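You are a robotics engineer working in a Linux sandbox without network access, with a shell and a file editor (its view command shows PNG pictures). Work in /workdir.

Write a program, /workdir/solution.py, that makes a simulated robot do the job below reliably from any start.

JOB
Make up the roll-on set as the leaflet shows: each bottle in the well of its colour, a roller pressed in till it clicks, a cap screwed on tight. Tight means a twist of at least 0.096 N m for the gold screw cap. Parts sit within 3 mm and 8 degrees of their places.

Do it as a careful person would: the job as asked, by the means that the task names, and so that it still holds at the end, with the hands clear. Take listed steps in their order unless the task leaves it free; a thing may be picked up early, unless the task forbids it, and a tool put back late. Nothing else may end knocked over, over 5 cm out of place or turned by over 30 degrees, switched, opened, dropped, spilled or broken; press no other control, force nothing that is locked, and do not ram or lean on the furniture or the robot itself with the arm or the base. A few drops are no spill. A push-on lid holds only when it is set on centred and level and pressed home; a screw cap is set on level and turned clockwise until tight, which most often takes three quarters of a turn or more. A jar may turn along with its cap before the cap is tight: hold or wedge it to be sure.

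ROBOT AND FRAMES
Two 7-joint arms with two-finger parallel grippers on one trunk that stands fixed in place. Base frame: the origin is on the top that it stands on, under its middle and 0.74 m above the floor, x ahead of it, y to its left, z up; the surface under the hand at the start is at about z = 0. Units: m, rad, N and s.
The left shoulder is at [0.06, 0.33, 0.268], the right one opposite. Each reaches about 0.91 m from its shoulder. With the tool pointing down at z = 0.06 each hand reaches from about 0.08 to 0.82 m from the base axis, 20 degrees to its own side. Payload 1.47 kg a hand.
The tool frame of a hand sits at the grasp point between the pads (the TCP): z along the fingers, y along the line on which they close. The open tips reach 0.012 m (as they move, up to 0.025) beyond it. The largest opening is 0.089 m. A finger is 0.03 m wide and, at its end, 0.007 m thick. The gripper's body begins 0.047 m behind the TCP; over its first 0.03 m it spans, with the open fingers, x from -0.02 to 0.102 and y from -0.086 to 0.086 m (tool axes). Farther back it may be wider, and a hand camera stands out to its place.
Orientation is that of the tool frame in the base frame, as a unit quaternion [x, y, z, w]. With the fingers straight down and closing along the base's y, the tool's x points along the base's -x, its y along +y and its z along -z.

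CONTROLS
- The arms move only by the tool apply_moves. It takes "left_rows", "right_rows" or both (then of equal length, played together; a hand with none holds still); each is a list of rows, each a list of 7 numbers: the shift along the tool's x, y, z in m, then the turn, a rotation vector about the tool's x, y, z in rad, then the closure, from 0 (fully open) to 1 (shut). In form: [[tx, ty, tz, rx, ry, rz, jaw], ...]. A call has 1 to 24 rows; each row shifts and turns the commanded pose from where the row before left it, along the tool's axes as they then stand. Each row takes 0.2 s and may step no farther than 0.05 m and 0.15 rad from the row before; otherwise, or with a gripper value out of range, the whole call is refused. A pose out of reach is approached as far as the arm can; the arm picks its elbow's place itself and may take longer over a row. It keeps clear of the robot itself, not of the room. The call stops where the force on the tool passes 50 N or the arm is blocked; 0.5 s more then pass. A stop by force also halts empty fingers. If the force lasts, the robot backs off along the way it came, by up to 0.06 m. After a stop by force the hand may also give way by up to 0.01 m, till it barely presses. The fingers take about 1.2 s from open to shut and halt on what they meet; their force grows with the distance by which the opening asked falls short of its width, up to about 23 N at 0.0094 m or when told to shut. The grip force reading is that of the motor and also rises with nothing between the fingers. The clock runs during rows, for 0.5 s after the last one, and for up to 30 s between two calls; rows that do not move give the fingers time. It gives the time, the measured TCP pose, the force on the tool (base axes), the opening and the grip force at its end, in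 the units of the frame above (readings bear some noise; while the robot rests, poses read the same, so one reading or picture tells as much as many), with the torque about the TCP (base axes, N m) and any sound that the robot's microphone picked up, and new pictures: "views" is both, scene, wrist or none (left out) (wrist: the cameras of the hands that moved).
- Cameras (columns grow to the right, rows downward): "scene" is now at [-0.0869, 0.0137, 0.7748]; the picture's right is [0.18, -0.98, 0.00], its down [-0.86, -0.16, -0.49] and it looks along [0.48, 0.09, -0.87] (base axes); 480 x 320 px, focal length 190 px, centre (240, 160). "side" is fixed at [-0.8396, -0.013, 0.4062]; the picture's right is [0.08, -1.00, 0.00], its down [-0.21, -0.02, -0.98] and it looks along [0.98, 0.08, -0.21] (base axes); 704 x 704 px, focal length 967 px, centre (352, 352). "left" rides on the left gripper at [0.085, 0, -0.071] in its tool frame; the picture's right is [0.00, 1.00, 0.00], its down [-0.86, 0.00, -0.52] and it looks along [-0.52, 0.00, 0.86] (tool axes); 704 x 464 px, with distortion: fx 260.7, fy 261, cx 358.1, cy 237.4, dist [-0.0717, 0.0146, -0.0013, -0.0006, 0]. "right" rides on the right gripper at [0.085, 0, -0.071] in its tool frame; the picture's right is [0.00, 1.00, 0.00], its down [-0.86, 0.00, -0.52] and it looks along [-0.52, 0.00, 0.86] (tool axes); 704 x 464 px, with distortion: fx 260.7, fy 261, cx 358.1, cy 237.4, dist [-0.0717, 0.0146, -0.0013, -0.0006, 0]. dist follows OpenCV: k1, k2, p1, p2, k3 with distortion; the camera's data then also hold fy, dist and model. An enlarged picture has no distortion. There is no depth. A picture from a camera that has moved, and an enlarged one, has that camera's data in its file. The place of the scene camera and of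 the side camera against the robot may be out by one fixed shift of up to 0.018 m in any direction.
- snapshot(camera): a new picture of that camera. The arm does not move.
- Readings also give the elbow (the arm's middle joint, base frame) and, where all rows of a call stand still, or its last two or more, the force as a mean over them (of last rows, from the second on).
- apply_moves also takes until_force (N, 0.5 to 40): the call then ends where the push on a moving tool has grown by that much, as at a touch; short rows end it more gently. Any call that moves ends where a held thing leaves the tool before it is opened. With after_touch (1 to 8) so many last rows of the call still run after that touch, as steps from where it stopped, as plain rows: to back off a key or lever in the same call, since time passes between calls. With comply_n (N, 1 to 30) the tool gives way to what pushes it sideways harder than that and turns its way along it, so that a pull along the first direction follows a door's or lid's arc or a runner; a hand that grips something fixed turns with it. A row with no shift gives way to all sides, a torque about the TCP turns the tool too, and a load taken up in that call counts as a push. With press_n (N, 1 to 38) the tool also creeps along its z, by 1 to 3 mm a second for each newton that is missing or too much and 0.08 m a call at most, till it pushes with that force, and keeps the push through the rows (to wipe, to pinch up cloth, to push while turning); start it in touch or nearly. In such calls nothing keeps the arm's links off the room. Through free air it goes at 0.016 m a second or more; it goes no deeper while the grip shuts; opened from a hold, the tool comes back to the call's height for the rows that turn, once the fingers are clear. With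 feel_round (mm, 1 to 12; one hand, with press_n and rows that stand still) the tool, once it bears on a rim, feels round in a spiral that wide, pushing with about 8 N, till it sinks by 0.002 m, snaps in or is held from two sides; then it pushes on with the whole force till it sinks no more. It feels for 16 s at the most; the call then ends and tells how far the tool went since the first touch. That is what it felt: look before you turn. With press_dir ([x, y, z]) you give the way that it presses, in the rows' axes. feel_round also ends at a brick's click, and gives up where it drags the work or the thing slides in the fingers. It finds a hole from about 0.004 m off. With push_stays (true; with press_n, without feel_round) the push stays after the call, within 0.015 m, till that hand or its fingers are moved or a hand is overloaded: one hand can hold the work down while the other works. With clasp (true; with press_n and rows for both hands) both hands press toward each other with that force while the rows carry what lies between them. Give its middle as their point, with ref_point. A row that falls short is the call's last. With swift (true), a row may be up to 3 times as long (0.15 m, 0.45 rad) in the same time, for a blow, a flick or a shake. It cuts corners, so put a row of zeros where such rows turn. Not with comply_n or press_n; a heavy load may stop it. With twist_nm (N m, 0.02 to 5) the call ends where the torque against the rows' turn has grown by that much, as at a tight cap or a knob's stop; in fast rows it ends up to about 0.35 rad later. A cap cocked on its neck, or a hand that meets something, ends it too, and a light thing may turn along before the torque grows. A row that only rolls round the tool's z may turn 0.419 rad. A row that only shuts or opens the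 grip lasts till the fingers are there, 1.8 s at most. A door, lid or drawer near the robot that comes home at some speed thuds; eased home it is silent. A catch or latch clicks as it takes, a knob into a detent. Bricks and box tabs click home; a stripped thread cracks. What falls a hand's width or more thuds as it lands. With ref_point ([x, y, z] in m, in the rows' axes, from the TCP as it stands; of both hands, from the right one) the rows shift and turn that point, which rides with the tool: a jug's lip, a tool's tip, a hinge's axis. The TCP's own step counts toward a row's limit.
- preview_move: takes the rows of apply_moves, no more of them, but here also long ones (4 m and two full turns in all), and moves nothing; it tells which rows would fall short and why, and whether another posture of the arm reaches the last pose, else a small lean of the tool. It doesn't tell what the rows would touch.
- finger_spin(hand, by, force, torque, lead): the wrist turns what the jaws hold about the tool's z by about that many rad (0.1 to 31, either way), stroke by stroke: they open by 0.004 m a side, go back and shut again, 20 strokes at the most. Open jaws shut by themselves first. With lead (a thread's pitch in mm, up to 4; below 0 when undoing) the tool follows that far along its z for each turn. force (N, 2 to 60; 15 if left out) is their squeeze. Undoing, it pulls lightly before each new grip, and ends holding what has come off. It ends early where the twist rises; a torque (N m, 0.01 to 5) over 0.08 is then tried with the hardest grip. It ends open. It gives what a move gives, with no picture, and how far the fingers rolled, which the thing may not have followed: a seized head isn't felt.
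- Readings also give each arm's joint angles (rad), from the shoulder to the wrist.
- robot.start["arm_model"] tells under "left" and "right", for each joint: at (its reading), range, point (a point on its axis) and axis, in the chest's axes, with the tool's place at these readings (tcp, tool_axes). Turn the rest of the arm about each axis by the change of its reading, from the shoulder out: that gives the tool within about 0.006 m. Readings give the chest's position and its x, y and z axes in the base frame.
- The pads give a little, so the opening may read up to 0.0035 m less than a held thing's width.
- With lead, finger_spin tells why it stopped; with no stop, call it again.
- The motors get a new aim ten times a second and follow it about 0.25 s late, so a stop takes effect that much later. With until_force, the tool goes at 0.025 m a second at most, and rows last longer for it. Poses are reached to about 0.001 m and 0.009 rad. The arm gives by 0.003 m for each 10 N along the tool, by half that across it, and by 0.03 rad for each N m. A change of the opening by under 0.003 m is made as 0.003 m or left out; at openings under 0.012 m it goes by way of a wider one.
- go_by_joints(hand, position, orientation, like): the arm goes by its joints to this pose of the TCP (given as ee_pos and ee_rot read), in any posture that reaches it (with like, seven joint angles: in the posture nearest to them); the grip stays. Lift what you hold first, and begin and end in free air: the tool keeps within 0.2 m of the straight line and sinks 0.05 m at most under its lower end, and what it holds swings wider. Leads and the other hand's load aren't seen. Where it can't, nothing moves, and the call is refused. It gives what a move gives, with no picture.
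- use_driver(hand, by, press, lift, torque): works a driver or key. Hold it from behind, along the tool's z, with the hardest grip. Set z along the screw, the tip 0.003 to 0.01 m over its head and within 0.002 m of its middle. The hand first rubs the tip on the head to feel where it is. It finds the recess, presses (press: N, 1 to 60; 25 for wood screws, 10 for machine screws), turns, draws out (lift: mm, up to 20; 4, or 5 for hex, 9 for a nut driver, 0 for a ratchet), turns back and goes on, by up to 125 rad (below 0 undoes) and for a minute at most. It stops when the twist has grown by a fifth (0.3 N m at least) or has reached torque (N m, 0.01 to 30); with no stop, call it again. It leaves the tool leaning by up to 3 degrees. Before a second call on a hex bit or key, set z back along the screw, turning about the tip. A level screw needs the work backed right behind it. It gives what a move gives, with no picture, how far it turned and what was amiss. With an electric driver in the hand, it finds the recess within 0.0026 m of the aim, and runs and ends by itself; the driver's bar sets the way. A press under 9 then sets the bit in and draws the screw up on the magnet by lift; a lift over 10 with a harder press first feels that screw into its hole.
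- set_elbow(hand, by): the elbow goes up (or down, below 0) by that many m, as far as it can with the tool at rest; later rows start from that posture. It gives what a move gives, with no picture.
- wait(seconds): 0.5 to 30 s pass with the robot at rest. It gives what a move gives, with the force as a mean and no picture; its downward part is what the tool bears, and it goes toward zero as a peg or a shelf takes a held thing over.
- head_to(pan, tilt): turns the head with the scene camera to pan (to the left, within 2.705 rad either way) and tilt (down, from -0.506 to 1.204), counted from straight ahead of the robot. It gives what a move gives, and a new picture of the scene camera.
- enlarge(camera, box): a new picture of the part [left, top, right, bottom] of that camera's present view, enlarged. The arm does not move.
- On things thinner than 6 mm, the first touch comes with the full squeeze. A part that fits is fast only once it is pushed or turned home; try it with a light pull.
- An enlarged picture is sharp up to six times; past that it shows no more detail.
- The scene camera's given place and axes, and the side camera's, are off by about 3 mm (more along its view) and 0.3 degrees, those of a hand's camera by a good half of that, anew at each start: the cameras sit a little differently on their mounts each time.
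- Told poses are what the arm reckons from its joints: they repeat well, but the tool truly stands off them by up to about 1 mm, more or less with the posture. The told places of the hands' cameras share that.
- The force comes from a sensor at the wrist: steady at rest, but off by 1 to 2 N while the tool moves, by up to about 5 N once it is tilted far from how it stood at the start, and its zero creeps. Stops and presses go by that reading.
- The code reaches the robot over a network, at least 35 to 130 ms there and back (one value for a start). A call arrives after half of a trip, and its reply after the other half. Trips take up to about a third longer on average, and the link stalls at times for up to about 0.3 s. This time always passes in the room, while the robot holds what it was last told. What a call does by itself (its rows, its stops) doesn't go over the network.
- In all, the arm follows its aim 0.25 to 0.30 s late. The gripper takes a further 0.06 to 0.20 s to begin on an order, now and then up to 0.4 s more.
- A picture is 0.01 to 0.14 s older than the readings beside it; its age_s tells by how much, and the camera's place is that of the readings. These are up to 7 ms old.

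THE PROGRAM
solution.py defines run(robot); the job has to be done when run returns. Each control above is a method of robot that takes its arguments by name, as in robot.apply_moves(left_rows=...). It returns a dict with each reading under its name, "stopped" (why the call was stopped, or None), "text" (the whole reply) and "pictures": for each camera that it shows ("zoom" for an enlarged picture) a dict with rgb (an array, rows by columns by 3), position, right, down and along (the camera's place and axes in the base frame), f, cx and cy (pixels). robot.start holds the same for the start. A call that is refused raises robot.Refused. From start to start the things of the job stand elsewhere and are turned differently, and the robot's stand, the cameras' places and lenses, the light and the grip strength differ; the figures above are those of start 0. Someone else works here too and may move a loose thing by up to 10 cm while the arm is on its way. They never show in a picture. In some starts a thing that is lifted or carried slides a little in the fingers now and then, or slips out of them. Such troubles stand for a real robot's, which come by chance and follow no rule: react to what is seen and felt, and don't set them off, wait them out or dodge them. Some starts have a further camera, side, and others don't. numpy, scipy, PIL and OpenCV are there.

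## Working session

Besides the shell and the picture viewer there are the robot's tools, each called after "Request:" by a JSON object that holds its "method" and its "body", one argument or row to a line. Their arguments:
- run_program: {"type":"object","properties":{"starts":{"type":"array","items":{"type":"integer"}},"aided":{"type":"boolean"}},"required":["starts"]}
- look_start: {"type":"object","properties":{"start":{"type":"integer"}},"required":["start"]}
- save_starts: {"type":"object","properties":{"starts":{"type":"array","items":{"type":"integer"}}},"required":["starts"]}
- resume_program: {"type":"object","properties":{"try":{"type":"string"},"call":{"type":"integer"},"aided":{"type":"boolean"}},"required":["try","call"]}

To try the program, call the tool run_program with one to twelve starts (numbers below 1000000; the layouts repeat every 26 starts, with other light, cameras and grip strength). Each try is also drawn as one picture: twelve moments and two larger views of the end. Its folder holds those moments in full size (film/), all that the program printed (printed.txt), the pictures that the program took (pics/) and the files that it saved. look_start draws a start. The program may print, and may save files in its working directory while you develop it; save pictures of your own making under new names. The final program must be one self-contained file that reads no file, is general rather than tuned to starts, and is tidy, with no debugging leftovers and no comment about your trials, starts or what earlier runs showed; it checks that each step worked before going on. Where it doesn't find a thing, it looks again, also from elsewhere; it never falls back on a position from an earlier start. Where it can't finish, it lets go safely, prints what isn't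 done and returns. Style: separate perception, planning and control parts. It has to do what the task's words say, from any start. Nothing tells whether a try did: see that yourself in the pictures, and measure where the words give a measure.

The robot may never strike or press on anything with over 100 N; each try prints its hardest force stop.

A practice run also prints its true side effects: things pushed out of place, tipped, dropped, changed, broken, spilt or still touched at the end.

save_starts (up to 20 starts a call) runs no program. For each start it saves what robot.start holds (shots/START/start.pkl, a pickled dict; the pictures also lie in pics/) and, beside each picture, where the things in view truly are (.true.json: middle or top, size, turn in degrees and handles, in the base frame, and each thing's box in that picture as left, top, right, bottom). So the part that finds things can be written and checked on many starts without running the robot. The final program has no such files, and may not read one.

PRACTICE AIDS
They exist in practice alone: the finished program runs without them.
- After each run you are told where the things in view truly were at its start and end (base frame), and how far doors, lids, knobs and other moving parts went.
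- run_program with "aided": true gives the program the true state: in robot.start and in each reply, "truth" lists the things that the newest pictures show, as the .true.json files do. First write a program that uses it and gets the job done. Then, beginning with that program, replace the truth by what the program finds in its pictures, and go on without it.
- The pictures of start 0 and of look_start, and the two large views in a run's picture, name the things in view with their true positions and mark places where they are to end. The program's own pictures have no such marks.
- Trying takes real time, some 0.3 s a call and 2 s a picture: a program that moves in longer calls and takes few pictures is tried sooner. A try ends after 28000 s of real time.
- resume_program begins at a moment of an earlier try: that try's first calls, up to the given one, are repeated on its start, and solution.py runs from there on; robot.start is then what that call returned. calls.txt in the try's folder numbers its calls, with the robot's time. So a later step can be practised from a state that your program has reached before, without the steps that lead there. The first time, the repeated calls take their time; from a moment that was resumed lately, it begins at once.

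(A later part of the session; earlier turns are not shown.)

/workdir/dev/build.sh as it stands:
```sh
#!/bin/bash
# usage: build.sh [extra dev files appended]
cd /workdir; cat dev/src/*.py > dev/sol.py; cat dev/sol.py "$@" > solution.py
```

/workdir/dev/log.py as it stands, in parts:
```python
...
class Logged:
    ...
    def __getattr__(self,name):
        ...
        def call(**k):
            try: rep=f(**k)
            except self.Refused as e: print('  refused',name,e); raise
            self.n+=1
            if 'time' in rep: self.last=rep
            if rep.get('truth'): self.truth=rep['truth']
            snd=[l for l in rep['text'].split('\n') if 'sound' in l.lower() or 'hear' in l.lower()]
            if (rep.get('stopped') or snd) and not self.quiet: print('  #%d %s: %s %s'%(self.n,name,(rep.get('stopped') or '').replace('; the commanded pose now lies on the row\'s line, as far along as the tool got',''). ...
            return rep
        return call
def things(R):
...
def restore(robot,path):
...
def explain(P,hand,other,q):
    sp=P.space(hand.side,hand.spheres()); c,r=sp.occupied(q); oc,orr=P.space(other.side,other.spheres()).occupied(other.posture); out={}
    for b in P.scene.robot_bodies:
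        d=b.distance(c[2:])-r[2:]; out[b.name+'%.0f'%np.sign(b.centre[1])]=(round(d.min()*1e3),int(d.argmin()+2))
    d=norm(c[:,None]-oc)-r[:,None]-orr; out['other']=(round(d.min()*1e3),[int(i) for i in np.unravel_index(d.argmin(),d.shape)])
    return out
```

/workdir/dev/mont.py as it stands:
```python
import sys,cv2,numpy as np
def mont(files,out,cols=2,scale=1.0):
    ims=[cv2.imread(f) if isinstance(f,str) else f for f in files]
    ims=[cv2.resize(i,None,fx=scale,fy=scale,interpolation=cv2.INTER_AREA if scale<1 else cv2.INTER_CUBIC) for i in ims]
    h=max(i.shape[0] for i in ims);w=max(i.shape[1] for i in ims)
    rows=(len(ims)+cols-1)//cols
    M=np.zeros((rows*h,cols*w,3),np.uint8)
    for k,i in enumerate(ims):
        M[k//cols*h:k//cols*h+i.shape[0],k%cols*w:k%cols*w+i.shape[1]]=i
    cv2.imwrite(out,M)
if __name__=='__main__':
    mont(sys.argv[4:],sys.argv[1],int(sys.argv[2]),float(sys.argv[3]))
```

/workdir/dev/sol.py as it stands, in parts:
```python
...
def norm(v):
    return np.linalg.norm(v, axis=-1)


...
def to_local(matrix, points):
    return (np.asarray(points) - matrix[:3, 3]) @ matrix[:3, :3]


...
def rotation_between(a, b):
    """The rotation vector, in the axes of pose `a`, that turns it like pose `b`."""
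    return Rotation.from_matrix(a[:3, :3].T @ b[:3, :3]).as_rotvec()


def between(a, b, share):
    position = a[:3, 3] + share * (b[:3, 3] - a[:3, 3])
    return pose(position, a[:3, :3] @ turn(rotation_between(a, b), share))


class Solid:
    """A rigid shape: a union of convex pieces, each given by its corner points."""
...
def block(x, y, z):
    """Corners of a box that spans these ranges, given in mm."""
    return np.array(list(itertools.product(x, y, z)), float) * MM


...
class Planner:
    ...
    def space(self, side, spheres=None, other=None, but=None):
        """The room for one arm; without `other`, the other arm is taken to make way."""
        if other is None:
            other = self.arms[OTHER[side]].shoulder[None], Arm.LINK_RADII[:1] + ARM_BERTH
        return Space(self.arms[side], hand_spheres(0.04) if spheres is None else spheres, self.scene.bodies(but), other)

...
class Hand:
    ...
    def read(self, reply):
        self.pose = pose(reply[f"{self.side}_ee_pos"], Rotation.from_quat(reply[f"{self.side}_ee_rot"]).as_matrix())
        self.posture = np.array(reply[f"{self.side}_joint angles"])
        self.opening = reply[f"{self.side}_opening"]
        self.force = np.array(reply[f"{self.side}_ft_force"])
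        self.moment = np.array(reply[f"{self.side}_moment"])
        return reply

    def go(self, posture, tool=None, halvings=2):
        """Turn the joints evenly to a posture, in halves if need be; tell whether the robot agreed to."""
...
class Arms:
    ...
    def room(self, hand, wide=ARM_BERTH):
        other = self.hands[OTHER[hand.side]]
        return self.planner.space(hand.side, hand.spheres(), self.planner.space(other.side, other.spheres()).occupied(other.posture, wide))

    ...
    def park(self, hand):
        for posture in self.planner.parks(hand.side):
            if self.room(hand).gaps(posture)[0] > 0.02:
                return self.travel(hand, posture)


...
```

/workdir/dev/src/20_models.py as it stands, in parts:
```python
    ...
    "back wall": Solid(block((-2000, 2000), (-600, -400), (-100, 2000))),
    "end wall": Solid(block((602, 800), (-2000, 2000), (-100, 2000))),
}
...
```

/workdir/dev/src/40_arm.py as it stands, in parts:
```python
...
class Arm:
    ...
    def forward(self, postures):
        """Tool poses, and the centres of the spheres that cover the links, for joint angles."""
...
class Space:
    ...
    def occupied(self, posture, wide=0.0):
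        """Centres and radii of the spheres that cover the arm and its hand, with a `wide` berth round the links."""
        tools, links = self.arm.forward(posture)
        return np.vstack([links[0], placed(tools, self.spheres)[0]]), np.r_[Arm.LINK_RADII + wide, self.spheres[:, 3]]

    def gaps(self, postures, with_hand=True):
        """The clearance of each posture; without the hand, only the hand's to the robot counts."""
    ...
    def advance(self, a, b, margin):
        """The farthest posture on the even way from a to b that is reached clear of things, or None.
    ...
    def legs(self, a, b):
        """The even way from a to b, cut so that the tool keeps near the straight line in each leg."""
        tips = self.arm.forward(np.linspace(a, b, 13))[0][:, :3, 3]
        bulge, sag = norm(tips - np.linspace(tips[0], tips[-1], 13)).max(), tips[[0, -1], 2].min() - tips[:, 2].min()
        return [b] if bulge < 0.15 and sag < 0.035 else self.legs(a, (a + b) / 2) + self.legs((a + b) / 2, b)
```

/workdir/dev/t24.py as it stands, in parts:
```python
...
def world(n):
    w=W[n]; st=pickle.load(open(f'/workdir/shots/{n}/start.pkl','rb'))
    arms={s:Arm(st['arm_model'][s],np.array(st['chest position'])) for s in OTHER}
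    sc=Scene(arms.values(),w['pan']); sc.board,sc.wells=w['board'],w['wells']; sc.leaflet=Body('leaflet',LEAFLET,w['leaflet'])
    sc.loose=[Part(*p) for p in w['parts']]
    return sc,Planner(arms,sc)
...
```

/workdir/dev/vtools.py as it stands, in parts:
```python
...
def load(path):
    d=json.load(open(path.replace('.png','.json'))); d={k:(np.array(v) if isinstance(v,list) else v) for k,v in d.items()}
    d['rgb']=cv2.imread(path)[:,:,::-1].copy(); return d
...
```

```bash
cd /workdir; python3 - <<'E'
p='dev/log.py'; s=open(p).read()
s=s.replace("""            if 'time' in rep: self.last=rep
""","""            if 'time' in rep:
                self.last=rep; side=k.get('hand') or ('left' if 'left_rows' in k else 'right' if 'right_rows' in k else None)
                if side:
                    a={x:(np.round(v,3).tolist() if x in ('like','position') else np.round(np.sum(v,0)[:6],4).tolist()+[len(v),round(v[-1][6],2)] if 'rows' in x else v) for x,v in k.items() if x not in ('orientation','hand','press_dir')}
                    with open('trace.txt','a') as t: print(self.n,rep['time'],name,side,a,'->',rep[side+'_ee_pos'],rep[side+'_joint angles'],rep[side+'_ft_force'],rep[side+'_opening'],rep['stopped'] or '',file=t)
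""")
open(p,'w').write(s)
E
tail -8 runs/024_start0/calls.txt; ls runs/024_start0/film; python3 dev/mont.py dev/m1.png 2 1.2 $(ls runs/024_start0/film/* | tail -2)
```

```text
247 343.5 s enlarge
248 344.4 s apply_moves
249 346.0 s apply_moves
250 347.2 s apply_moves
251 348.6 s apply_moves
252 349.8 s apply_moves
253 352.2 s go_by_joints
254 355.3 s go_by_joints
00_297s.png
01_297s.png
02_313s.png
03_313s.png
04_313s.png
05_333s.png
06_333s.png
07_352s.png
08_352s.png
09_352s.png
10_355s.png
11_355s.png
```

View /workdir/runs/024_start0/film.png

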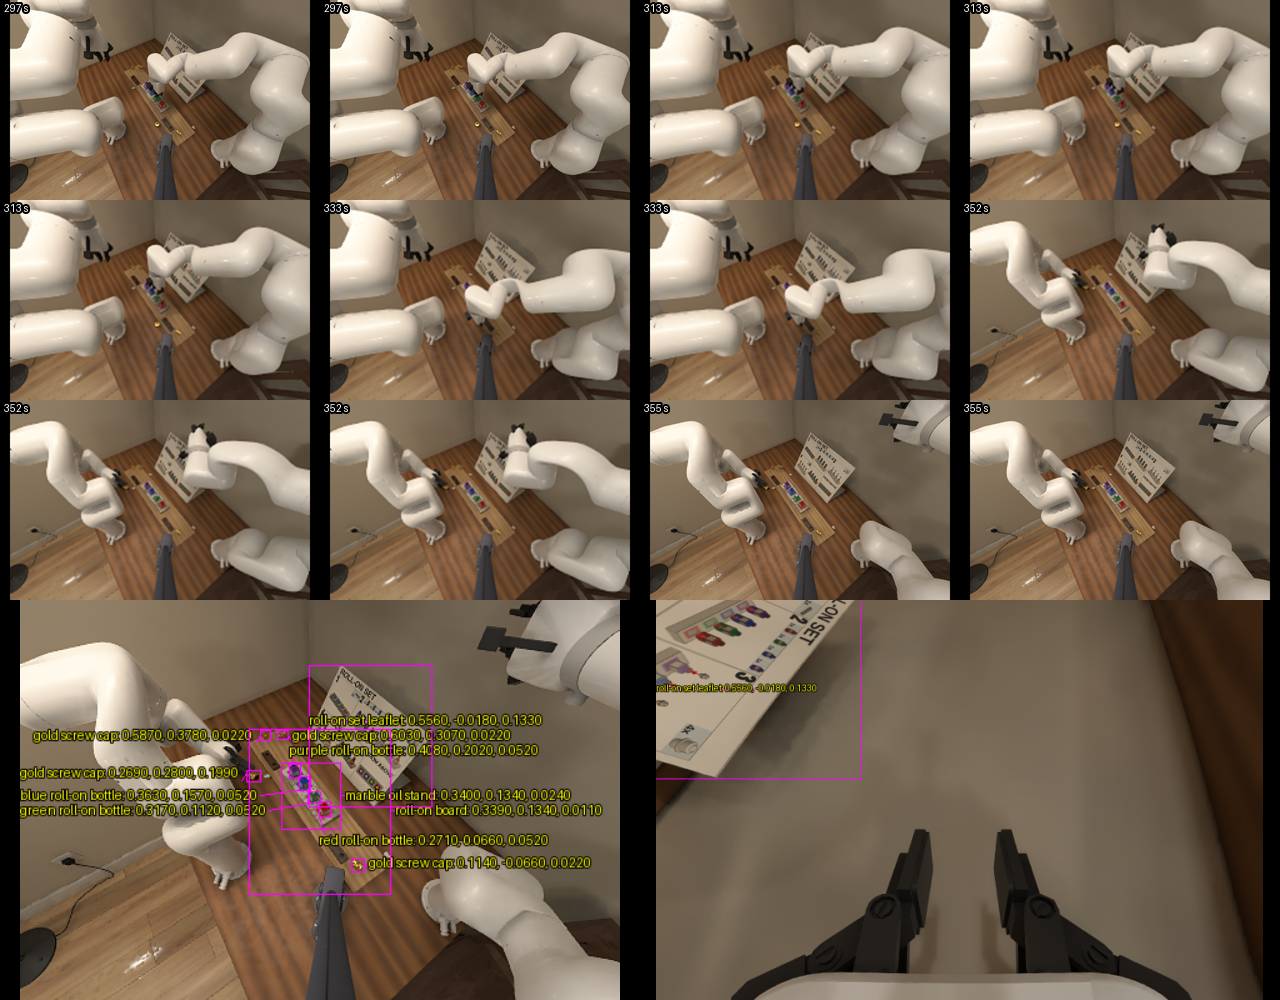

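```bash
cd /workdir; python3 dev/mont.py dev/m1.png 4 0.66 shots/{0,1,2,3,4,5,6,7,8,9,10,11,12,13,14,15,16,17,18,19}/pics/000_scene.png; ls shots/*/pics/000_side.png | wc -l
```

```text
26
```

View /workdir/dev/m1.png

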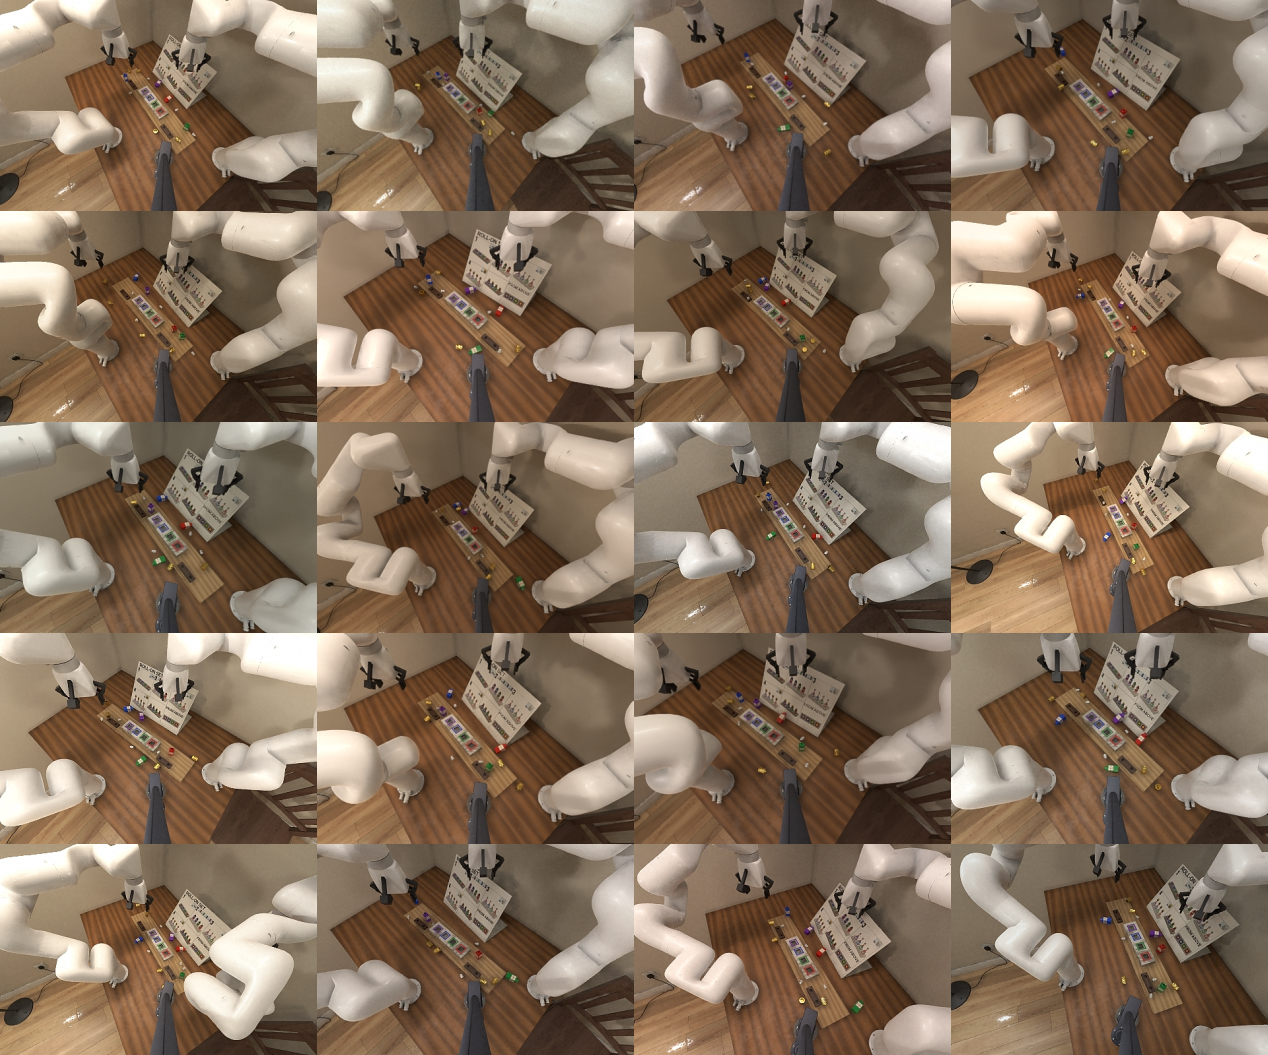

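```bash
cd /workdir; cat > dev/e8.py <<'E'
def run(robot):
    R,hands,scene,P,arms,S,H=restore(robot,'020_start0/ckpt_entered'); R.n=252
    h=hands['right']; o=hands['left']; h.load=None; h.asked_opening=0.036; h.aim=h.pose; o.aim=o.pose; o.asked_opening=0
    try: arms.park(h)
    except Trouble as e: print(e)
    c,r=P.space('right').occupied(h.posture)
    print(np.column_stack([to_local(scene.board,c),r])[:12].round(3)); print(R.last['right_elbow'])
    for pan,tilt in ((-0.9,0.3),(-1.7,0.3),(-2.6,0.3),(0.9,0.3),(1.8,0.3),(0,0.2)): R.head_to(pan=pan,tilt=tilt)
E
dev/build.sh dev/log.py dev/e8.py
```

```text
(no output)
```

Request:
{"method": "resume_program", "body": {
  "try": "024_start0",
  "call": 252
}}

```text
start 0: the program ran to its end; ended at 368 s after 8 calls; force stops 0; side effects: oils cap is still touched; picture: runs/025_start0/film.png
truly, at the start (base frame, m): purple roll-on bottle middle [0.515, 0.125, 0.014], turned -111.0 degrees; blue roll-on bottle middle [0.506, 0.377, 0.042], turned -155.0 degrees; green roll-on bottle middle [0.197, -0.107, 0.042], turned 68.0 degrees; red roll-on bottle middle [0.392, 0.03, 0.014], turned 139.0 degrees; roller ball insert middle [0.55, 0.215, 0.008], turned 30.0 degrees; roller ball insert middle [0.393, 0.312, 0.009], turned -177.0 degrees; roller ball insert middle [0.317, -0.034, 0.009], turned -140.0 degrees; roller ball insert middle [0.168, -0.159, 0.008], turned -6.0 degrees; gold screw cap middle [0.587, 0.378, 0.022], turned 45.0 degrees; gold screw cap middle [0.603, 0.307, 0.022], turned -43.0 degrees; gold screw cap middle [0.139, 0.074, 0.016], turned 107.0 degrees; gold screw cap middle [0.114, -0.066, 0.022], turned -118.0 degrees; roll-on set leaflet middle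 [0.556, -0.018, 0.133], turned -134.0 degrees; marble oil stand middle [0.339, 0.134, 0.024], turned -135.0 degrees; roll-on board middle [0.339, 0.134, 0.011], turned -135.0 degrees
truly, at the end (base frame, m): purple roll-on bottle middle [0.408, 0.202, 0.052], turned 135.0 degrees; blue roll-on bottle middle [0.363, 0.157, 0.052], turned 135.0 degrees; green roll-on bottle middle [0.317, 0.112, 0.052], turned 135.0 degrees; red roll-on bottle middle [0.271, 0.066, 0.052], turned 45.0 degrees; roller ball insert middle [0.55, 0.215, 0.008], turned 30.0 degrees; roller ball insert middle [0.393, 0.312, 0.009], turned -152.0 degrees; roller ball insert middle [0.317, 0.112, 0.088], turned 149.0 degrees; roller ball insert middle [0.168, -0.159, 0.008], turned -6.0 degrees; gold screw cap middle [0.587, 0.378, 0.022], turned 45.0 degrees; gold screw cap middle [0.603, 0.307, 0.022], turned -43.0 degrees; gold screw cap middle [0.27, 0.279, 0.199], turned -31.0 degrees; gold screw cap middle [0.114, -0.066, 0.022], turned -118.0 degrees; marble oil stand middle [0.34, 0.134, 0.024], turned -135.0 degrees; roll-on board middle [0.339, 0.134, 0.011], turned -135.0 degrees; planet stand leaflet middle [0.183, -0.43, 0.913], turned -135.0 degrees; roll-on set leaflet middle [0.556, -0.018, 0.133], turned -134.0 degrees
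  #254 go_by_joints: stopped (right hand): the arm was blocked (forearm on something outside); the commanded pose is now the measured one 
the right arm was stopped: stopped (right hand): the arm was blocked (forearm on something outside); the commanded pose is now the measured one
[[-0.526 -0.132  0.268  0.095]
 [-0.557 -0.055  0.342  0.06 ]
 [-0.573 -0.006  0.417  0.065]
 [-0.586  0.042  0.503  0.082]
 [-0.546 -0.008  0.608  0.06 ]
 [-0.507 -0.074  0.637  0.052]
 [-0.468 -0.14   0.666  0.052]
 [-0.43  -0.207  0.695  0.058]
 [-0.418 -0.17   0.638  0.048]
 [-0.373 -0.196  0.614  0.042]
 [-0.29  -0.25   0.55   0.025]
 [-0.311 -0.236  0.559  0.03 ]]
[-0.1049, -0.2502, 0.5031]
```

```bash
cd /workdir; cat runs/025_start0/trace.txt; python3 dev/mont.py dev/m1.png 3 0.9 runs/025_start0/pics/*scene.png; grep -h -A8 "planet" -r runs/025_start0/pics/*.json | head -20
```

```text
253 352.2 go_by_joints right {'position': [0.439, -0.074, 0.463], 'like': [1.0, -0.534, 0.016, 2.465, -1.708, 1.124, -0.451]} -> [0.439, -0.0745, 0.4628] [0.96, -0.532, 0.045, 2.463, -1.698, 1.107, -0.449] [-0.8, 0.1, -0.7] 0.0357 
254 355.4 go_by_joints right {'position': [0.334, -0.274, 0.542], 'like': [0.689, -1.234, -0.05, 2.414, -0.657, 1.108, -0.722]} -> [0.3836, -0.2367, 0.5546] [-0.41, -0.838, 0.159, 2.04, -2.433, -0.812, 1.079] [-0.3, 0.4, -0.3] 0.0357 stopped (right hand): the arm was blocked (forearm on something outside); the commanded pose is now the measured one
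```

View /workdir/dev/m1.png

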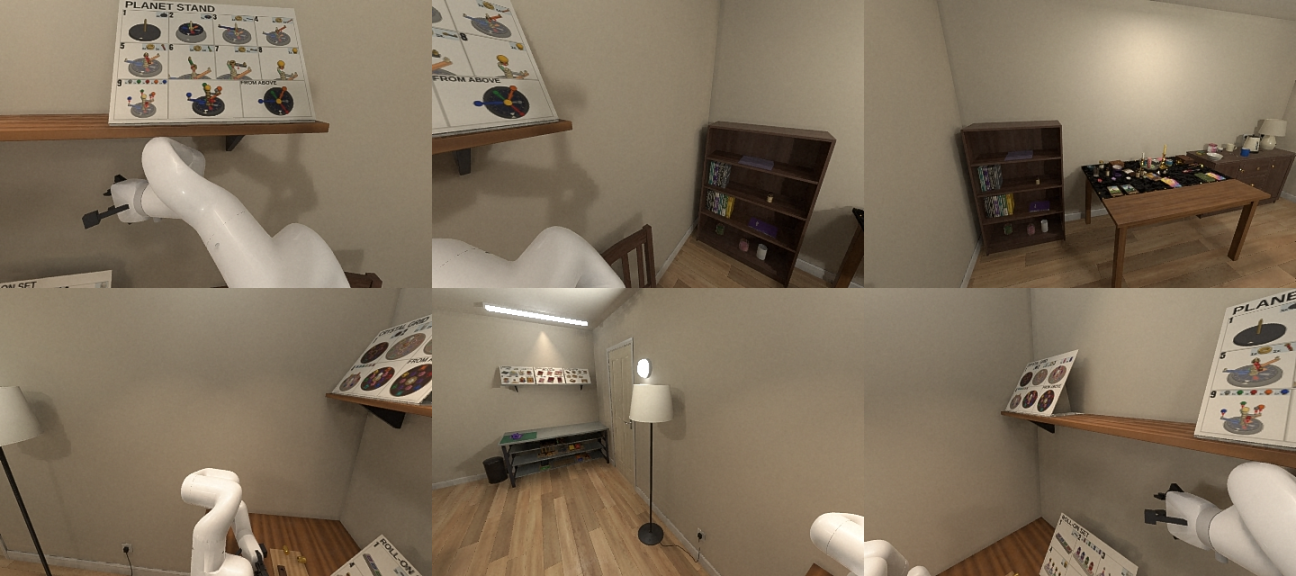

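View /workdir/shots/0/pics/000_side.png

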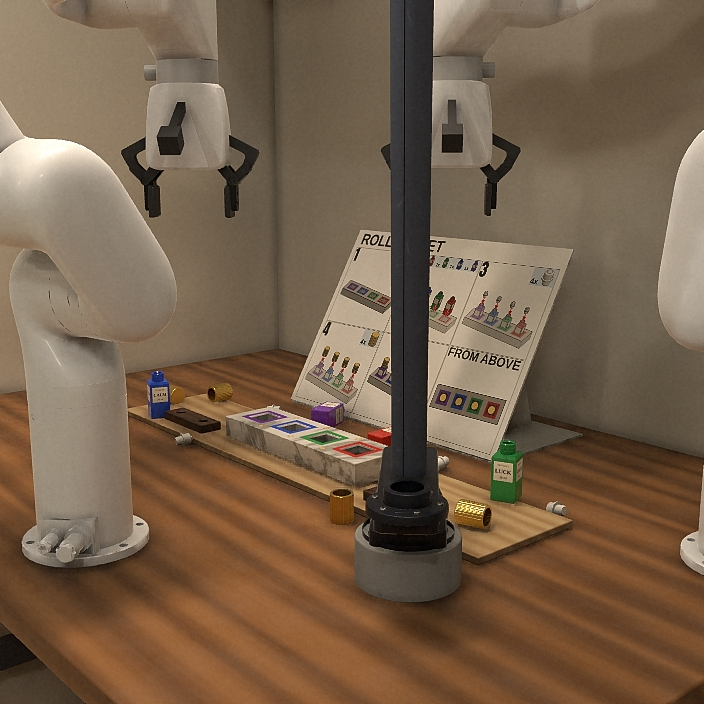

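```bash
cd /workdir; cat > dev/e8.py <<'E'
def run(robot):
    R,hands,scene,P,arms,S,H=restore(robot,'020_start0/ckpt_entered'); R.n=253
    h=hands['right']; o=hands['left']; h.load=None; h.asked_opening=0.036; h.aim=h.pose; o.aim=o.pose; o.asked_opening=0
    q0=h.posture.copy(); q1=np.array([0.689, -1.234, -0.05, 2.414, -0.657, 1.108, -0.722])
    for s in (0.2,0.4,0.6,0.7,0.8,0.9,1.0,1.1):
        q=q0+s*(q1-q0)
        try: ok=h.go(q,None,0)
        except Trouble as e: print(e); break
        print(s,ok,q.round(2),(h.posture-q).round(2),R.last['right_elbow'],explain(P,h,o,q))
        if np.abs(h.posture-q).max()>0.4: break
    for pan,tilt in ((-1.1,0.2),(-0.3,0.2),(0.4,0.2)): R.head_to(pan=pan,tilt=tilt)
E
dev/build.sh dev/log.py dev/e8.py
```

```text
(no output)
```

Request:
{"method": "resume_program", "body": {
  "try": "025_start0",
  "call": 253
}}

```text
start 0: the program ran to its end; ended at 365 s after 11 calls; force stops 0; side effects: oils cap is still touched; picture: runs/026_start0/film.png
truly, at the start (base frame, m): purple roll-on bottle middle [0.515, 0.125, 0.014], turned -111.0 degrees; blue roll-on bottle middle [0.506, 0.377, 0.042], turned -155.0 degrees; green roll-on bottle middle [0.197, -0.107, 0.042], turned 68.0 degrees; red roll-on bottle middle [0.392, 0.03, 0.014], turned 139.0 degrees; roller ball insert middle [0.55, 0.215, 0.008], turned 30.0 degrees; roller ball insert middle [0.393, 0.312, 0.009], turned -177.0 degrees; roller ball insert middle [0.317, -0.034, 0.009], turned -140.0 degrees; roller ball insert middle [0.168, -0.159, 0.008], turned -6.0 degrees; gold screw cap middle [0.587, 0.378, 0.022], turned 45.0 degrees; gold screw cap middle [0.603, 0.307, 0.022], turned -43.0 degrees; gold screw cap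 middle [0.139, 0.074, 0.016], turned 107.0 degrees; gold screw cap middle [0.114, -0.066, 0.022], turned -118.0 degrees; roll-on set leaflet middle [0.556, -0.018, 0.133], turned -134.0 degrees; marble oil stand middle [0.339, 0.134, 0.024], turned -135.0 degrees; roll-on board middle [0.339, 0.134, 0.011], turned -135.0 degrees
truly, at the end (base frame, m): purple roll-on bottle middle [0.408, 0.202, 0.052], turned 135.0 degrees; blue roll-on bottle middle [0.363, 0.157, 0.052], turned 135.0 degrees; green roll-on bottle middle [0.317, 0.112, 0.052], turned 135.0 degrees; red roll-on bottle middle [0.271, 0.066, 0.052], turned 45.0 degrees; roller ball insert middle [0.393, 0.312, 0.009], turned -152.0 degrees; roller ball insert middle [0.317, 0.112, 0.088], turned 149.0 degrees; roller ball insert middle [0.168, -0.159, 0.008], turned -6.0 degrees; gold screw cap middle [0.587, 0.378, 0.022], turned 45.0 degrees; gold screw cap middle [0.603, 0.307, 0.022], turned -43.0 degrees; gold screw cap middle [0.27, 0.279, 0.199], turned -31.0 degrees; gold screw cap middle [0.114, -0.066, 0.022], turned -118.0 degrees; marble oil stand middle [0.34, 0.134, 0.024], turned -135.0 degrees; roll-on board middle [0.339, 0.134, 0.011], turned -135.0 degrees; planet stand leaflet middle [0.183, -0.43, 0.913], turned -135.0 degrees; roll-on set leaflet middle [0.556, -0.018, 0.133], turned -134.0 degrees
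0.2 True [ 0.91 -0.67  0.03  2.45 -1.49  1.11 -0.5 ] [-0.  0.  0. -0.  0. -0. -0.] [-0.0289, -0.44, 0.5299] {'mast0': (147, 7), 'arm foot1': (367, 8), 'arm foot-1': (44, 2), 'other': (370, [8, 2])}
0.4 True [ 0.85 -0.81  0.01  2.44 -1.28  1.11 -0.56] [ 0.01  0.   -0.   -0.   -0.    0.01 -0.  ] [-0.0549, -0.4642, 0.5081] {'mast0': (150, 7), 'arm foot1': (424, 8), 'arm foot-1': (33, 2), 'other': (418, [8, 2])}
0.6 True [ 0.8  -0.95 -0.01  2.43 -1.07  1.11 -0.61] [-0.01  0.    0.    0.   -0.   -0.   -0.  ] [-0.086, -0.4789, 0.48] {'mast0': (163, 8), 'arm foot1': (466, 20), 'arm foot-1': (27, 2), 'other': (462, [20, 3])}
0.7 True [ 0.77 -1.02 -0.02  2.43 -0.97  1.11 -0.64] [ 0.    0.   -0.   -0.   -0.01  0.    0.  ] [-0.098, -0.4871, 0.4662] {'mast0': (166, 8), 'arm foot1': (481, 20), 'arm foot-1': (34, 2), 'other': (470, [0, 0])}
0.8 True [ 0.74 -1.09 -0.03  2.42 -0.87  1.11 -0.67] [ 0.02  0.   -0.01 -0.   -0.01  0.01  0.01] [-0.1089, -0.4949, 0.449] {'mast0': (188, 8), 'arm foot1': (497, 20), 'arm foot-1': (42, 2), 'other': (470, [0, 0])}
0.9 True [ 0.72 -1.16 -0.04  2.42 -0.76  1.11 -0.69] [-0.03  0.    0.01  0.    0.02 -0.01 -0.02] [-0.1299, -0.4901, 0.4322] {'mast0': (210, 8), 'arm foot1': (511, 20), 'arm foot-1': (49, 2), 'other': (470, [0, 0])}
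1.0 True [ 0.69 -1.23 -0.05  2.41 -0.66  1.11 -0.72] [-0.    0.    0.    0.   -0.   -0.01 -0.  ] [-0.1391, -0.4961, 0.414] {'mast0': (232, 8), 'arm foot1': (526, 20), 'arm foot-1': (56, 2), 'other': (470, [0, 0])}
1.1 True [ 0.66 -1.3  -0.06  2.41 -0.55  1.11 -0.75] [-0.01  0.    0.    0.    0.01 -0.01 -0.01] [-0.1531, -0.4941, 0.396] {'mast0': (244, 21), 'arm foot1': (541, 20), 'arm foot-1': (61, 2), 'other': (470, [0, 0])}
```

```bash
cd /workdir; python3 - <<'E'
p='dev/src/20_models.py'; s=open(p).read()
s=s.replace('''    "end wall":''','''    "shelf": Solid(np.vstack([block((-1000, 600), (-400,), (590, 1200)), block((-1000, 600), (-155,), (710, 1200))])),
    "chair": Solid(block((-1100, -620), (-400, -280), (-700, 230))),
    "end wall":''')
open(p,'w').write(s)
E
cat > dev/e8.py <<'E'
def run(robot):
    R,hands,scene,P,arms,S,H=restore(robot,'020_start0/ckpt_entered'); R.n=253; R.quiet=True
    h=hands['right']; o=hands['left']; h.load=None; h.asked_opening=0.036; h.aim=h.pose; o.aim=o.pose; o.asked_opening=0
    rng=np.random.default_rng(1); sp=arms.room(h); data=[]; home=np.array([0.6,-0.3,0,2.0,0,1.2,0])
    for i in range(150):
        q0=h.posture.copy(); scale=rng.choice([0.3,0.6,1.0,1.0])
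        for k in range(500):
            q=np.clip(q0+scale*(home+rng.normal(0,1,7)*(0.5,0.4,0.3,0.4,1.2,0.8,1.6)-q0),h.arm.low,h.arm.high)
            if sp.gaps(q)[0]>0.05 and sp.advance(q0,q,0.04) is q and len(sp.legs(q0,q))==1: break
        else: q=q0+0.2*(home-q0)
        t0=R.last['time']
        try: ok='ok' if h.go(q,None,0) else 'refused'
        except Trouble as e: ok='stopped'
        data.append((q0,q,h.posture.copy(),ok,R.last['time']-t0))
    pickle.dump(data,open('moves.pkl','wb'))
    print([(d[3],round(np.abs(d[1]-d[2]).max(),1)) for d in data if d[3]!='ok' or np.abs(d[1]-d[2]).max()>0.15])
E
sed -i "s/except self.Refused as e: print('  refused',name,e); raise/except self.Refused as e:\n                if not self.quiet: print('  refused',name,e)\n                raise/" dev/log.py; dev/build.sh dev/log.py dev/e8.py
```

```text
(no output)
```

Request:
{"method": "resume_program", "body": {
  "try": "025_start0",
  "call": 253
}}

```text
start 0: the program ran to its end; ended at 526 s after 150 calls; force stops 0; side effects: oils cap is still touched; picture: runs/027_start0/film.png
truly, at the start (base frame, m): purple roll-on bottle middle [0.515, 0.125, 0.014], turned -111.0 degrees; blue roll-on bottle middle [0.506, 0.377, 0.042], turned -155.0 degrees; green roll-on bottle middle [0.197, -0.107, 0.042], turned 68.0 degrees; red roll-on bottle middle [0.392, 0.03, 0.014], turned 139.0 degrees; roller ball insert middle [0.55, 0.215, 0.008], turned 30.0 degrees; roller ball insert middle [0.393, 0.312, 0.009], turned -177.0 degrees; roller ball insert middle [0.317, -0.034, 0.009], turned -140.0 degrees; roller ball insert middle [0.168, -0.159, 0.008], turned -6.0 degrees; gold screw cap middle [0.587, 0.378, 0.022], turned 45.0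 degrees; gold screw cap middle [0.603, 0.307, 0.022], turned -43.0 degrees; gold screw cap middle [0.139, 0.074, 0.016], turned 107.0 degrees; gold screw cap middle [0.114, -0.066, 0.022], turned -118.0 degrees; roll-on set leaflet middle [0.556, -0.018, 0.133], turned -134.0 degrees; marble oil stand middle [0.339, 0.134, 0.024], turned -135.0 degrees; roll-on board middle [0.339, 0.134, 0.011], turned -135.0 degrees
truly, at the end (base frame, m): purple roll-on bottle middle [0.408, 0.202, 0.052], turned 135.0 degrees; blue roll-on bottle middle [0.363, 0.157, 0.052], turned 135.0 degrees; green roll-on bottle middle [0.317, 0.112, 0.052], turned 135.0 degrees; red roll-on bottle middle [0.271, 0.066, 0.052], turned 45.0 degrees; roller ball insert middle [0.393, 0.312, 0.009], turned -152.0 degrees; roller ball insert middle [0.317, 0.112, 0.088], turned 149.0 degrees; roller ball insert middle [0.168, -0.159, 0.008], turned -6.0 degrees; gold screw cap middle [0.587, 0.378, 0.022], turned 45.0 degrees; gold screw cap middle [0.603, 0.307, 0.022], turned -43.0 degrees; gold screw cap middle [0.27, 0.279, 0.199], turned -31.0 degrees; gold screw cap middle [0.114, -0.066, 0.022], turned -118.0 degrees; marble oil stand middle [0.34, 0.134, 0.024], turned -135.0 degrees; roll-on board middle [0.339, 0.134, 0.011], turned -135.0 degrees; roll-on set leaflet middle [0.556, -0.018, 0.133], turned -134.0 degrees
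64(0.5)), ('refused', np.float64(0.5)), ('refused', np.float64(0.5)), ('refused', np.float64(0.5)), ('refused', np.float64(0.5)), ('refused', np.float64(0.5)), ('refused', np.float64(0.5)), ('refused', np.float64(0.5)), ('refused', np.float64(0.5)), ('refused', np.float64(0.5)), ('refused', np.float64(0.5)), ('refused', np.float64(0.5)), ('refused', np.float64(0.5)), ('refused', np.float64(0.5)), ('refused', np.float64(0.5)), ('refused', np.float64(0.5)), ('refused', np.float64(0.5)), ('refused', np.float64(0.5)), ('refused', np.float64(0.5)), ('refused', np.float64(0.5)), ('refused', np.float64(0.5)), ('refused', np.float64(0.5)), ('refused', np.float64(0.5)), ('refused', np.float64(0.5)), ('refused', np.float64(0.5)), ('refused', np.float64(0.5)), ('refused', np.float64(0.5)), ('refused', np.float64(0.5)), ('refused', np.float64(0.5)), ('refused', np.float64(0.5)), ('refused', np.float64(0.5)), ('refused', np.float64(0.5)), ('refused', np.float64(0.5)), ('refused', np.float64(0.5)), ('refused', np.float64(0.5)), ('refused', np.float64(0.5)), ('refused', np.float64(0.5)), ('refused', np.float64(0.5)), ('refused', np.float64(0.5)), ('refused', np.float64(0.5)), ('refused', np.float64(0.5)), ('refused', np.float64(0.5)), ('refused', np.float64(0.5)), ('refused', np.float64(0.5)), ('refused', np.float64(0.5)), ('refused', np.float64(0.5)), ('refused', np.float64(0.5)), ('refused', np.float64(0.5)), ('refused', np.float64(0.5)), ('refused', np.float64(0.5)), ('refused', np.float64(0.5)), ('refused', np.float64(0.5)), ('refused', np.float64(0.5)), ('refused', np.float64(0.5)), ('refused', np.float64(0.5)), ('refused', np.float64(0.5)), ('refused', np.float64(0.5)), ('refused', np.float64(0.5)), ('refused', np.float64(0.5)), ('refused', np.float64(0.5)), ('refused', np.float64(0.5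)), ('refused', np.float64(0.5)), ('refused', np.float64(0.5)), ('refused', np.float64(0.5)), ('refused', np.float64(0.5)), ('refused', np.float64(0.5)), ('refused', np.float64(0.5)), ('refused', np.float64(0.5)), ('refused', np.float64(0.5)), ('refused', np.float64(0.5)), ('refused', np.float64(0.5)), ('refused', np.float64(0.5)), ('refused', np.float64(0.5)), ('refused', np.float64(0.5)), ('refused', np.float64(0.5)), ('refused', np.float64(0.5)), ('refused', np.float64(0.5)), ('refused', np.float64(0.5)), ('refused', np.float64(0.5)), ('refused', np.float64(0.5)), ('refused', np.float64(0.5)), ('refused', np.float64(0.5)), ('refused', np.float64(0.5)), ('refused', np.float64(0.5))]
```

```bash
cd /workdir/dev; cat > t27.py <<'E'
from t24 import *
np.set_printoptions(precision=2,suppress=True,linewidth=220)
D=pickle.load(open('/workdir/runs/%s/moves.pkl'%sys.argv[1],'rb')); sc,P=world(0); A=P.arms['right']; last=None
for i,(q0,q,got,ok,dt) in enumerate(D):
    if last is not None and np.allclose(last,q): continue
    last=q
    T=A.forward(np.linspace(q0,q,25))[0]; tips=T[:,:3,3]
    rot=max(norm(rotation_between(T[k],between(T[0],T[-1],k/24))) for k in range(25)); tilt=np.arccos(-T[:,2,2])
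    print(i,ok,'%.1f'%dt,q0,q,'dev %.2f'%np.abs(got-q).max(),'bulge %.2f rot %.2f tilt %.2f %.2f %.2f'%(norm(tips-np.linspace(tips[0],tips[-1],25)).max(),rot,tilt[0],tilt.max(),tilt[-1]),got if ok!='refused' and np.abs(got-q).max()>0.15 else '')
E
python3 t27.py 027_start0
```

```text
0 ok 354.5 [ 0.96 -0.53  0.04  2.46 -1.7   1.11 -0.45] [ 0.89 -0.49  0.04  2.37 -1.36  1.13 -0.36] dev 0.03 bulge 0.00 rot 0.00 tilt 1.54 1.54 1.27 
1 ok 2.3 [ 0.92 -0.49  0.02  2.37 -1.37  1.13 -0.35] [ 0.85 -0.45  0.01  2.3  -1.1   1.15 -0.28] dev 0.02 bulge 0.00 rot 0.00 tilt 1.27 1.27 1.04 
2 ok 5.2 [ 0.87 -0.45 -0.    2.3  -1.11  1.15 -0.28] [ 0.77 -1.28  0.42  1.9   1.21  2.37 -0.71] dev 2.24 bulge 0.08 rot 0.63 tilt 1.04 1.04 0.41 [ 0.66  0.88  2.66  2.02 -0.49  1.51  0.81]
3 refused 0.0 [ 0.66  0.88  2.66  2.02 -0.49  1.51  0.81] [ 0.65  0.64  2.13  2.02 -0.4   1.45  0.65] dev 0.53 bulge 0.02 rot 0.02 tilt 0.42 0.42 0.15 
```

```bash
cd /workdir; cat > dev/e8.py <<'E'
def run(robot):
    R,hands,scene,P,arms,S,H=restore(robot,'020_start0/ckpt_entered'); R.n=253; R.quiet=True
    h=hands['right']; o=hands['left']; h.load=None; h.asked_opening=0.036; h.aim=h.pose; o.aim=o.pose; o.asked_opening=0
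    rng=np.random.default_rng(2); sp=arms.room(h); data=[]; home=np.array([0.8,-0.2,0,2.0,0,1.2,0]); bad=0
    for i in range(220):
        q0=h.posture.copy(); scale=rng.choice([0.6,1.0,1.0])
        for k in range(500):
            q=np.clip(q0+scale*(home+rng.normal(0,1,7)*(0.5,0.4,0.3,0.4,1.2,0.8,1.6)-q0),h.arm.low,h.arm.high)
            if q[1]>-0.9 and sp.gaps(q)[0]>0.03 and sp.advance(q0,q,0.025) is q and len(sp.legs(q0,q))==1: break
        else: q=q0+0.2*(home-q0)
        t0=R.last['time']
        try: ok='ok' if h.go(q,None,0) else 'refused'
        except Trouble as e: ok='stopped'
        data.append((q0,q,h.posture.copy(),ok,R.last['time']-t0))
        if ok!='refused' and np.abs(h.posture-q).max()>0.5:
            try: h.go(q0)
            except Trouble: pass
        bad=bad+1 if ok!='ok' else 0
        if bad>6: break
    pickle.dump(data,open('moves.pkl','wb'))
E
dev/build.sh dev/log.py dev/e8.py
```

```text
(no output)
```

Request:
{"method": "resume_program", "body": {
  "try": "025_start0",
  "call": 253
}}

```text
start 0: the program ran to its end; ended at 843 s after 190 calls; force stops 7, the hardest at 61 N; side effects: oils cap is still touched; picture: runs/028_start0/film.png
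truly, at the start (base frame, m): purple roll-on bottle middle [0.515, 0.125, 0.014], turned -111.0 degrees; blue roll-on bottle middle [0.506, 0.377, 0.042], turned -155.0 degrees; green roll-on bottle middle [0.197, -0.107, 0.042], turned 68.0 degrees; red roll-on bottle middle [0.392, 0.03, 0.014], turned 139.0 degrees; roller ball insert middle [0.55, 0.215, 0.008], turned 30.0 degrees; roller ball insert middle [0.393, 0.312, 0.009], turned -177.0 degrees; roller ball insert middle [0.317, -0.034, 0.009], turned -140.0 degrees; roller ball insert middle [0.168, -0.159, 0.008], turned -6.0 degrees; gold screw cap middle [0.587, 0.378, 0.022], turned 45.0 degrees; gold screw cap middle [0.603, 0.307, 0.022], turned -43.0 degrees; gold screw cap middle [0.139, 0.074, 0.016], turned 107.0 degrees; gold screw cap middle [0.114, -0.066, 0.022], turned -118.0 degrees; roll-on set leaflet middle [0.556, -0.018, 0.133], turned -134.0 degrees; marble oil stand middle [0.339, 0.134, 0.024], turned -135.0 degrees; roll-on board middle [0.339, 0.134, 0.011], turned -135.0 degrees
truly, at the end (base frame, m): purple roll-on bottle middle [0.408, 0.202, 0.052], turned 135.0 degrees; blue roll-on bottle middle [0.363, 0.157, 0.052], turned 135.0 degrees; green roll-on bottle middle [0.317, 0.112, 0.052], turned 135.0 degrees; red roll-on bottle middle [0.271, 0.066, 0.052], turned 45.0 degrees; roller ball insert middle [0.393, 0.312, 0.009], turned -152.0 degrees; roller ball insert middle [0.317, 0.112, 0.088], turned 149.0 degrees; roller ball insert middle [0.168, -0.159, 0.008], turned -6.0 degrees; gold screw cap middle [0.587, 0.378, 0.022], turned 45.0 degrees; gold screw cap middle [0.603, 0.307, 0.022], turned -43.0 degrees; gold screw cap middle [0.27, 0.279, 0.199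], turned -30.0 degrees; gold screw cap middle [0.114, -0.066, 0.022], turned -118.0 degrees; marble oil stand middle [0.34, 0.134, 0.024], turned -135.0 degrees; roll-on board middle [0.339, 0.134, 0.011], turned -135.0 degrees; planet stand leaflet middle [0.183, -0.43, 0.913], turned -135.0 degrees; roll-on set leaflet middle [0.556, -0.018, 0.133], turned -134.0 degrees
```

```bash
cd /workdir/dev; python3 t27.py 028_start0 > /tmp/o.txt; wc -l /tmp/o.txt; grep -v "dev 0.0" /tmp/o.txt | cut -c1-230 | head -50
```

```text
184 /tmp/o.txt
15 refused 0.0 [ 0.28 -0.8   0.24  1.1   0.41  1.48 -0.27] [ 0.36 -0.86  0.52  1.48  2.85  0.65  1.49] dev 2.45 bulge 0.14 rot 3.03 tilt 1.31 2.58 2.58 
24 ok 4.6 [ 0.41 -0.7   0.38  1.72  0.52  1.62  0.45] [ 0.47 -0.88  0.39  2.18  1.72  0.96 -0.44] dev 1.98 bulge 0.05 rot 0.22 tilt 0.51 1.57 1.57 [ 2.26 -0.66 -0.53  1.72  2.95 -0.42 -2.42]
27 stopped 2.1 [-0.11 -0.66  0.16  1.37  1.36  1.52 -0.45] [ 0.07 -0.57  0.13  1.5   1.09  1.46 -0.36] dev 0.22 bulge 0.01 rot 0.01 tilt 1.38 1.38 1.20 [-0.07 -0.66  0.16  1.38  1.31  1.51 -0.43]
28 stopped 1.4 [-0.07 -0.66  0.16  1.38  1.31  1.51 -0.43] [-0.09 -0.77  0.49  1.84  2.12  1.68 -0.29] dev 0.79 bulge 0.02 rot 0.04 tilt 1.34 1.69 1.69 [-0.05 -0.66  0.17  1.39  1.33  1.51 -0.42]
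29 stopped 2.2 [-0.07 -0.66  0.16  1.38  1.31  1.51 -0.43] [ 0.11 -0.57  0.13  1.5   1.05  1.45 -0.35] dev 0.21 bulge 0.01 rot 0.01 tilt 1.35 1.35 1.17 [-0.03 -0.66  0.17  1.39  1.25  1.49 -0.42]
43 stopped 2.2 [ 0.39 -0.7   0.19  1.49  0.8   1.41 -1.42] [ 0.47 -0.6   0.16  1.59  0.64  1.37 -1.14] dev 0.12 bulge 0.00 rot 0.01 tilt 1.09 1.09 0.93 
44 stopped 2.0 [ 0.44 -0.65  0.18  1.55  0.7   1.38 -1.26] [ 0.51 -0.56  0.14  1.64  0.56  1.34 -1.01] dev 0.12 bulge 0.00 rot 0.01 tilt 1.00 1.00 0.85 
125 ok 4.3 [ 0.56 -0.8   0.37  1.94  0.47  1.   -0.55] [ 0.47 -0.76  0.46  2.12 -1.6   0.58 -0.4 ] dev 4.47 bulge 0.07 rot 0.19 tilt 0.96 1.88 1.88 [-0.41 -1.02  0.87  1.69  2.87 -0.38  1.93]
156 ok 3.2 [ 0.44 -0.87  0.32  1.69  0.6   1.66 -0.15] [ 0.39 -0.78  0.61  2.38 -0.02  0.15  0.02] dev 0.62 bulge 0.06 rot 0.20 tilt 0.67 1.32 1.32 [ 0.62 -0.69  0.4   2.34 -0.64  0.21  0.49]
164 ok 3.4 [ 0.32 -0.64  0.47  2.01  0.09  0.6   1.07] [ 0.55 -0.85  0.41  1.74  1.18 -0.23  2.58] dev 0.12 bulge 0.09 rot 0.29 tilt 1.12 2.32 2.32 
168 refused 0.0 [ 0.37 -0.83  0.52  2.26  0.31  0.36  0.23] [-0.02 -0.73  0.41  1.48  1.84  1.85  0.19] dev 1.52 bulge 0.09 rot 0.41 tilt 1.28 1.30 1.30 
172 ok 4.9 [ 0.53 -0.54  0.24  1.52 -0.7   0.56  0.26] [ 0.26 -0.79  0.56  1.8  -1.79  0.92 -0.71] dev 2.76 bulge 0.03 rot 0.10 tilt 1.73 2.33 2.33 [ 1.08  0.03  0.54  1.24  0.76 -1.54  2.05]
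177 stopped 2.2 [ 0.65 -0.52  0.34  1.76 -1.85  1.14 -1.74] [ 0.68 -0.46  0.27  1.81 -1.48  1.15 -1.39] dev 0.21 bulge 0.01 rot 0.02 tilt 2.09 2.09 1.68 [ 0.68 -0.47  0.31  1.72 -1.61  1.17 -1.6 ]
178 stopped 1.4 [ 0.68 -0.47  0.31  1.72 -1.61  1.17 -1.6 ] [ 0.47 -0.68  0.5   2.61 -0.71  0.79 -0.18] dev 1.41 bulge 0.06 rot 0.28 tilt 1.85 1.85 0.93 [ 0.69 -0.5   0.3   1.72 -1.55  1.13 -1.59]
179 stopped 2.1 [ 0.7  -0.47  0.3   1.71 -1.61  1.18 -1.6 ] [ 0.72 -0.42  0.24  1.77 -1.29  1.18 -1.28] dev 0.32 bulge 0.00 rot 0.02 tilt 1.85 1.85 1.49 [ 0.72 -0.45  0.3   1.65 -1.5   1.2  -1.61]
180 stopped 2.1 [ 0.72 -0.45  0.3   1.65 -1.5   1.2  -1.61] [ 0.73 -0.4   0.24  1.72 -1.2   1.2  -1.28] dev 0.30 bulge 0.00 rot 0.02 tilt 1.76 1.76 1.41 [ 0.73 -0.44  0.29  1.6  -1.41  1.21 -1.59]
181 stopped 2.1 [ 0.73 -0.44  0.29  1.6  -1.41  1.21 -1.59] [ 0.74 -0.39  0.23  1.68 -1.13  1.21 -1.27] dev 0.30 bulge 0.00 rot 0.02 tilt 1.69 1.69 1.36 [ 0.73 -0.43  0.29  1.54 -1.33  1.23 -1.57]
182 stopped 1.9 [ 0.73 -0.43  0.29  1.54 -1.33  1.23 -1.57] [ 0.75 -0.38  0.23  1.64 -1.06  1.22 -1.26] dev 0.29 bulge 0.00 rot 0.02 tilt 1.62 1.62 1.31 [ 0.74 -0.42  0.28  1.5  -1.27  1.24 -1.55]
183 stopped 2.1 [ 0.74 -0.42  0.28  1.5  -1.27  1.24 -1.55] [ 0.75 -0.38  0.22  1.6  -1.02  1.24 -1.24] dev 0.29 bulge 0.00 rot 0.02 tilt 1.57 1.57 1.27 [ 0.74 -0.41  0.27  1.45 -1.19  1.27 -1.54]
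```

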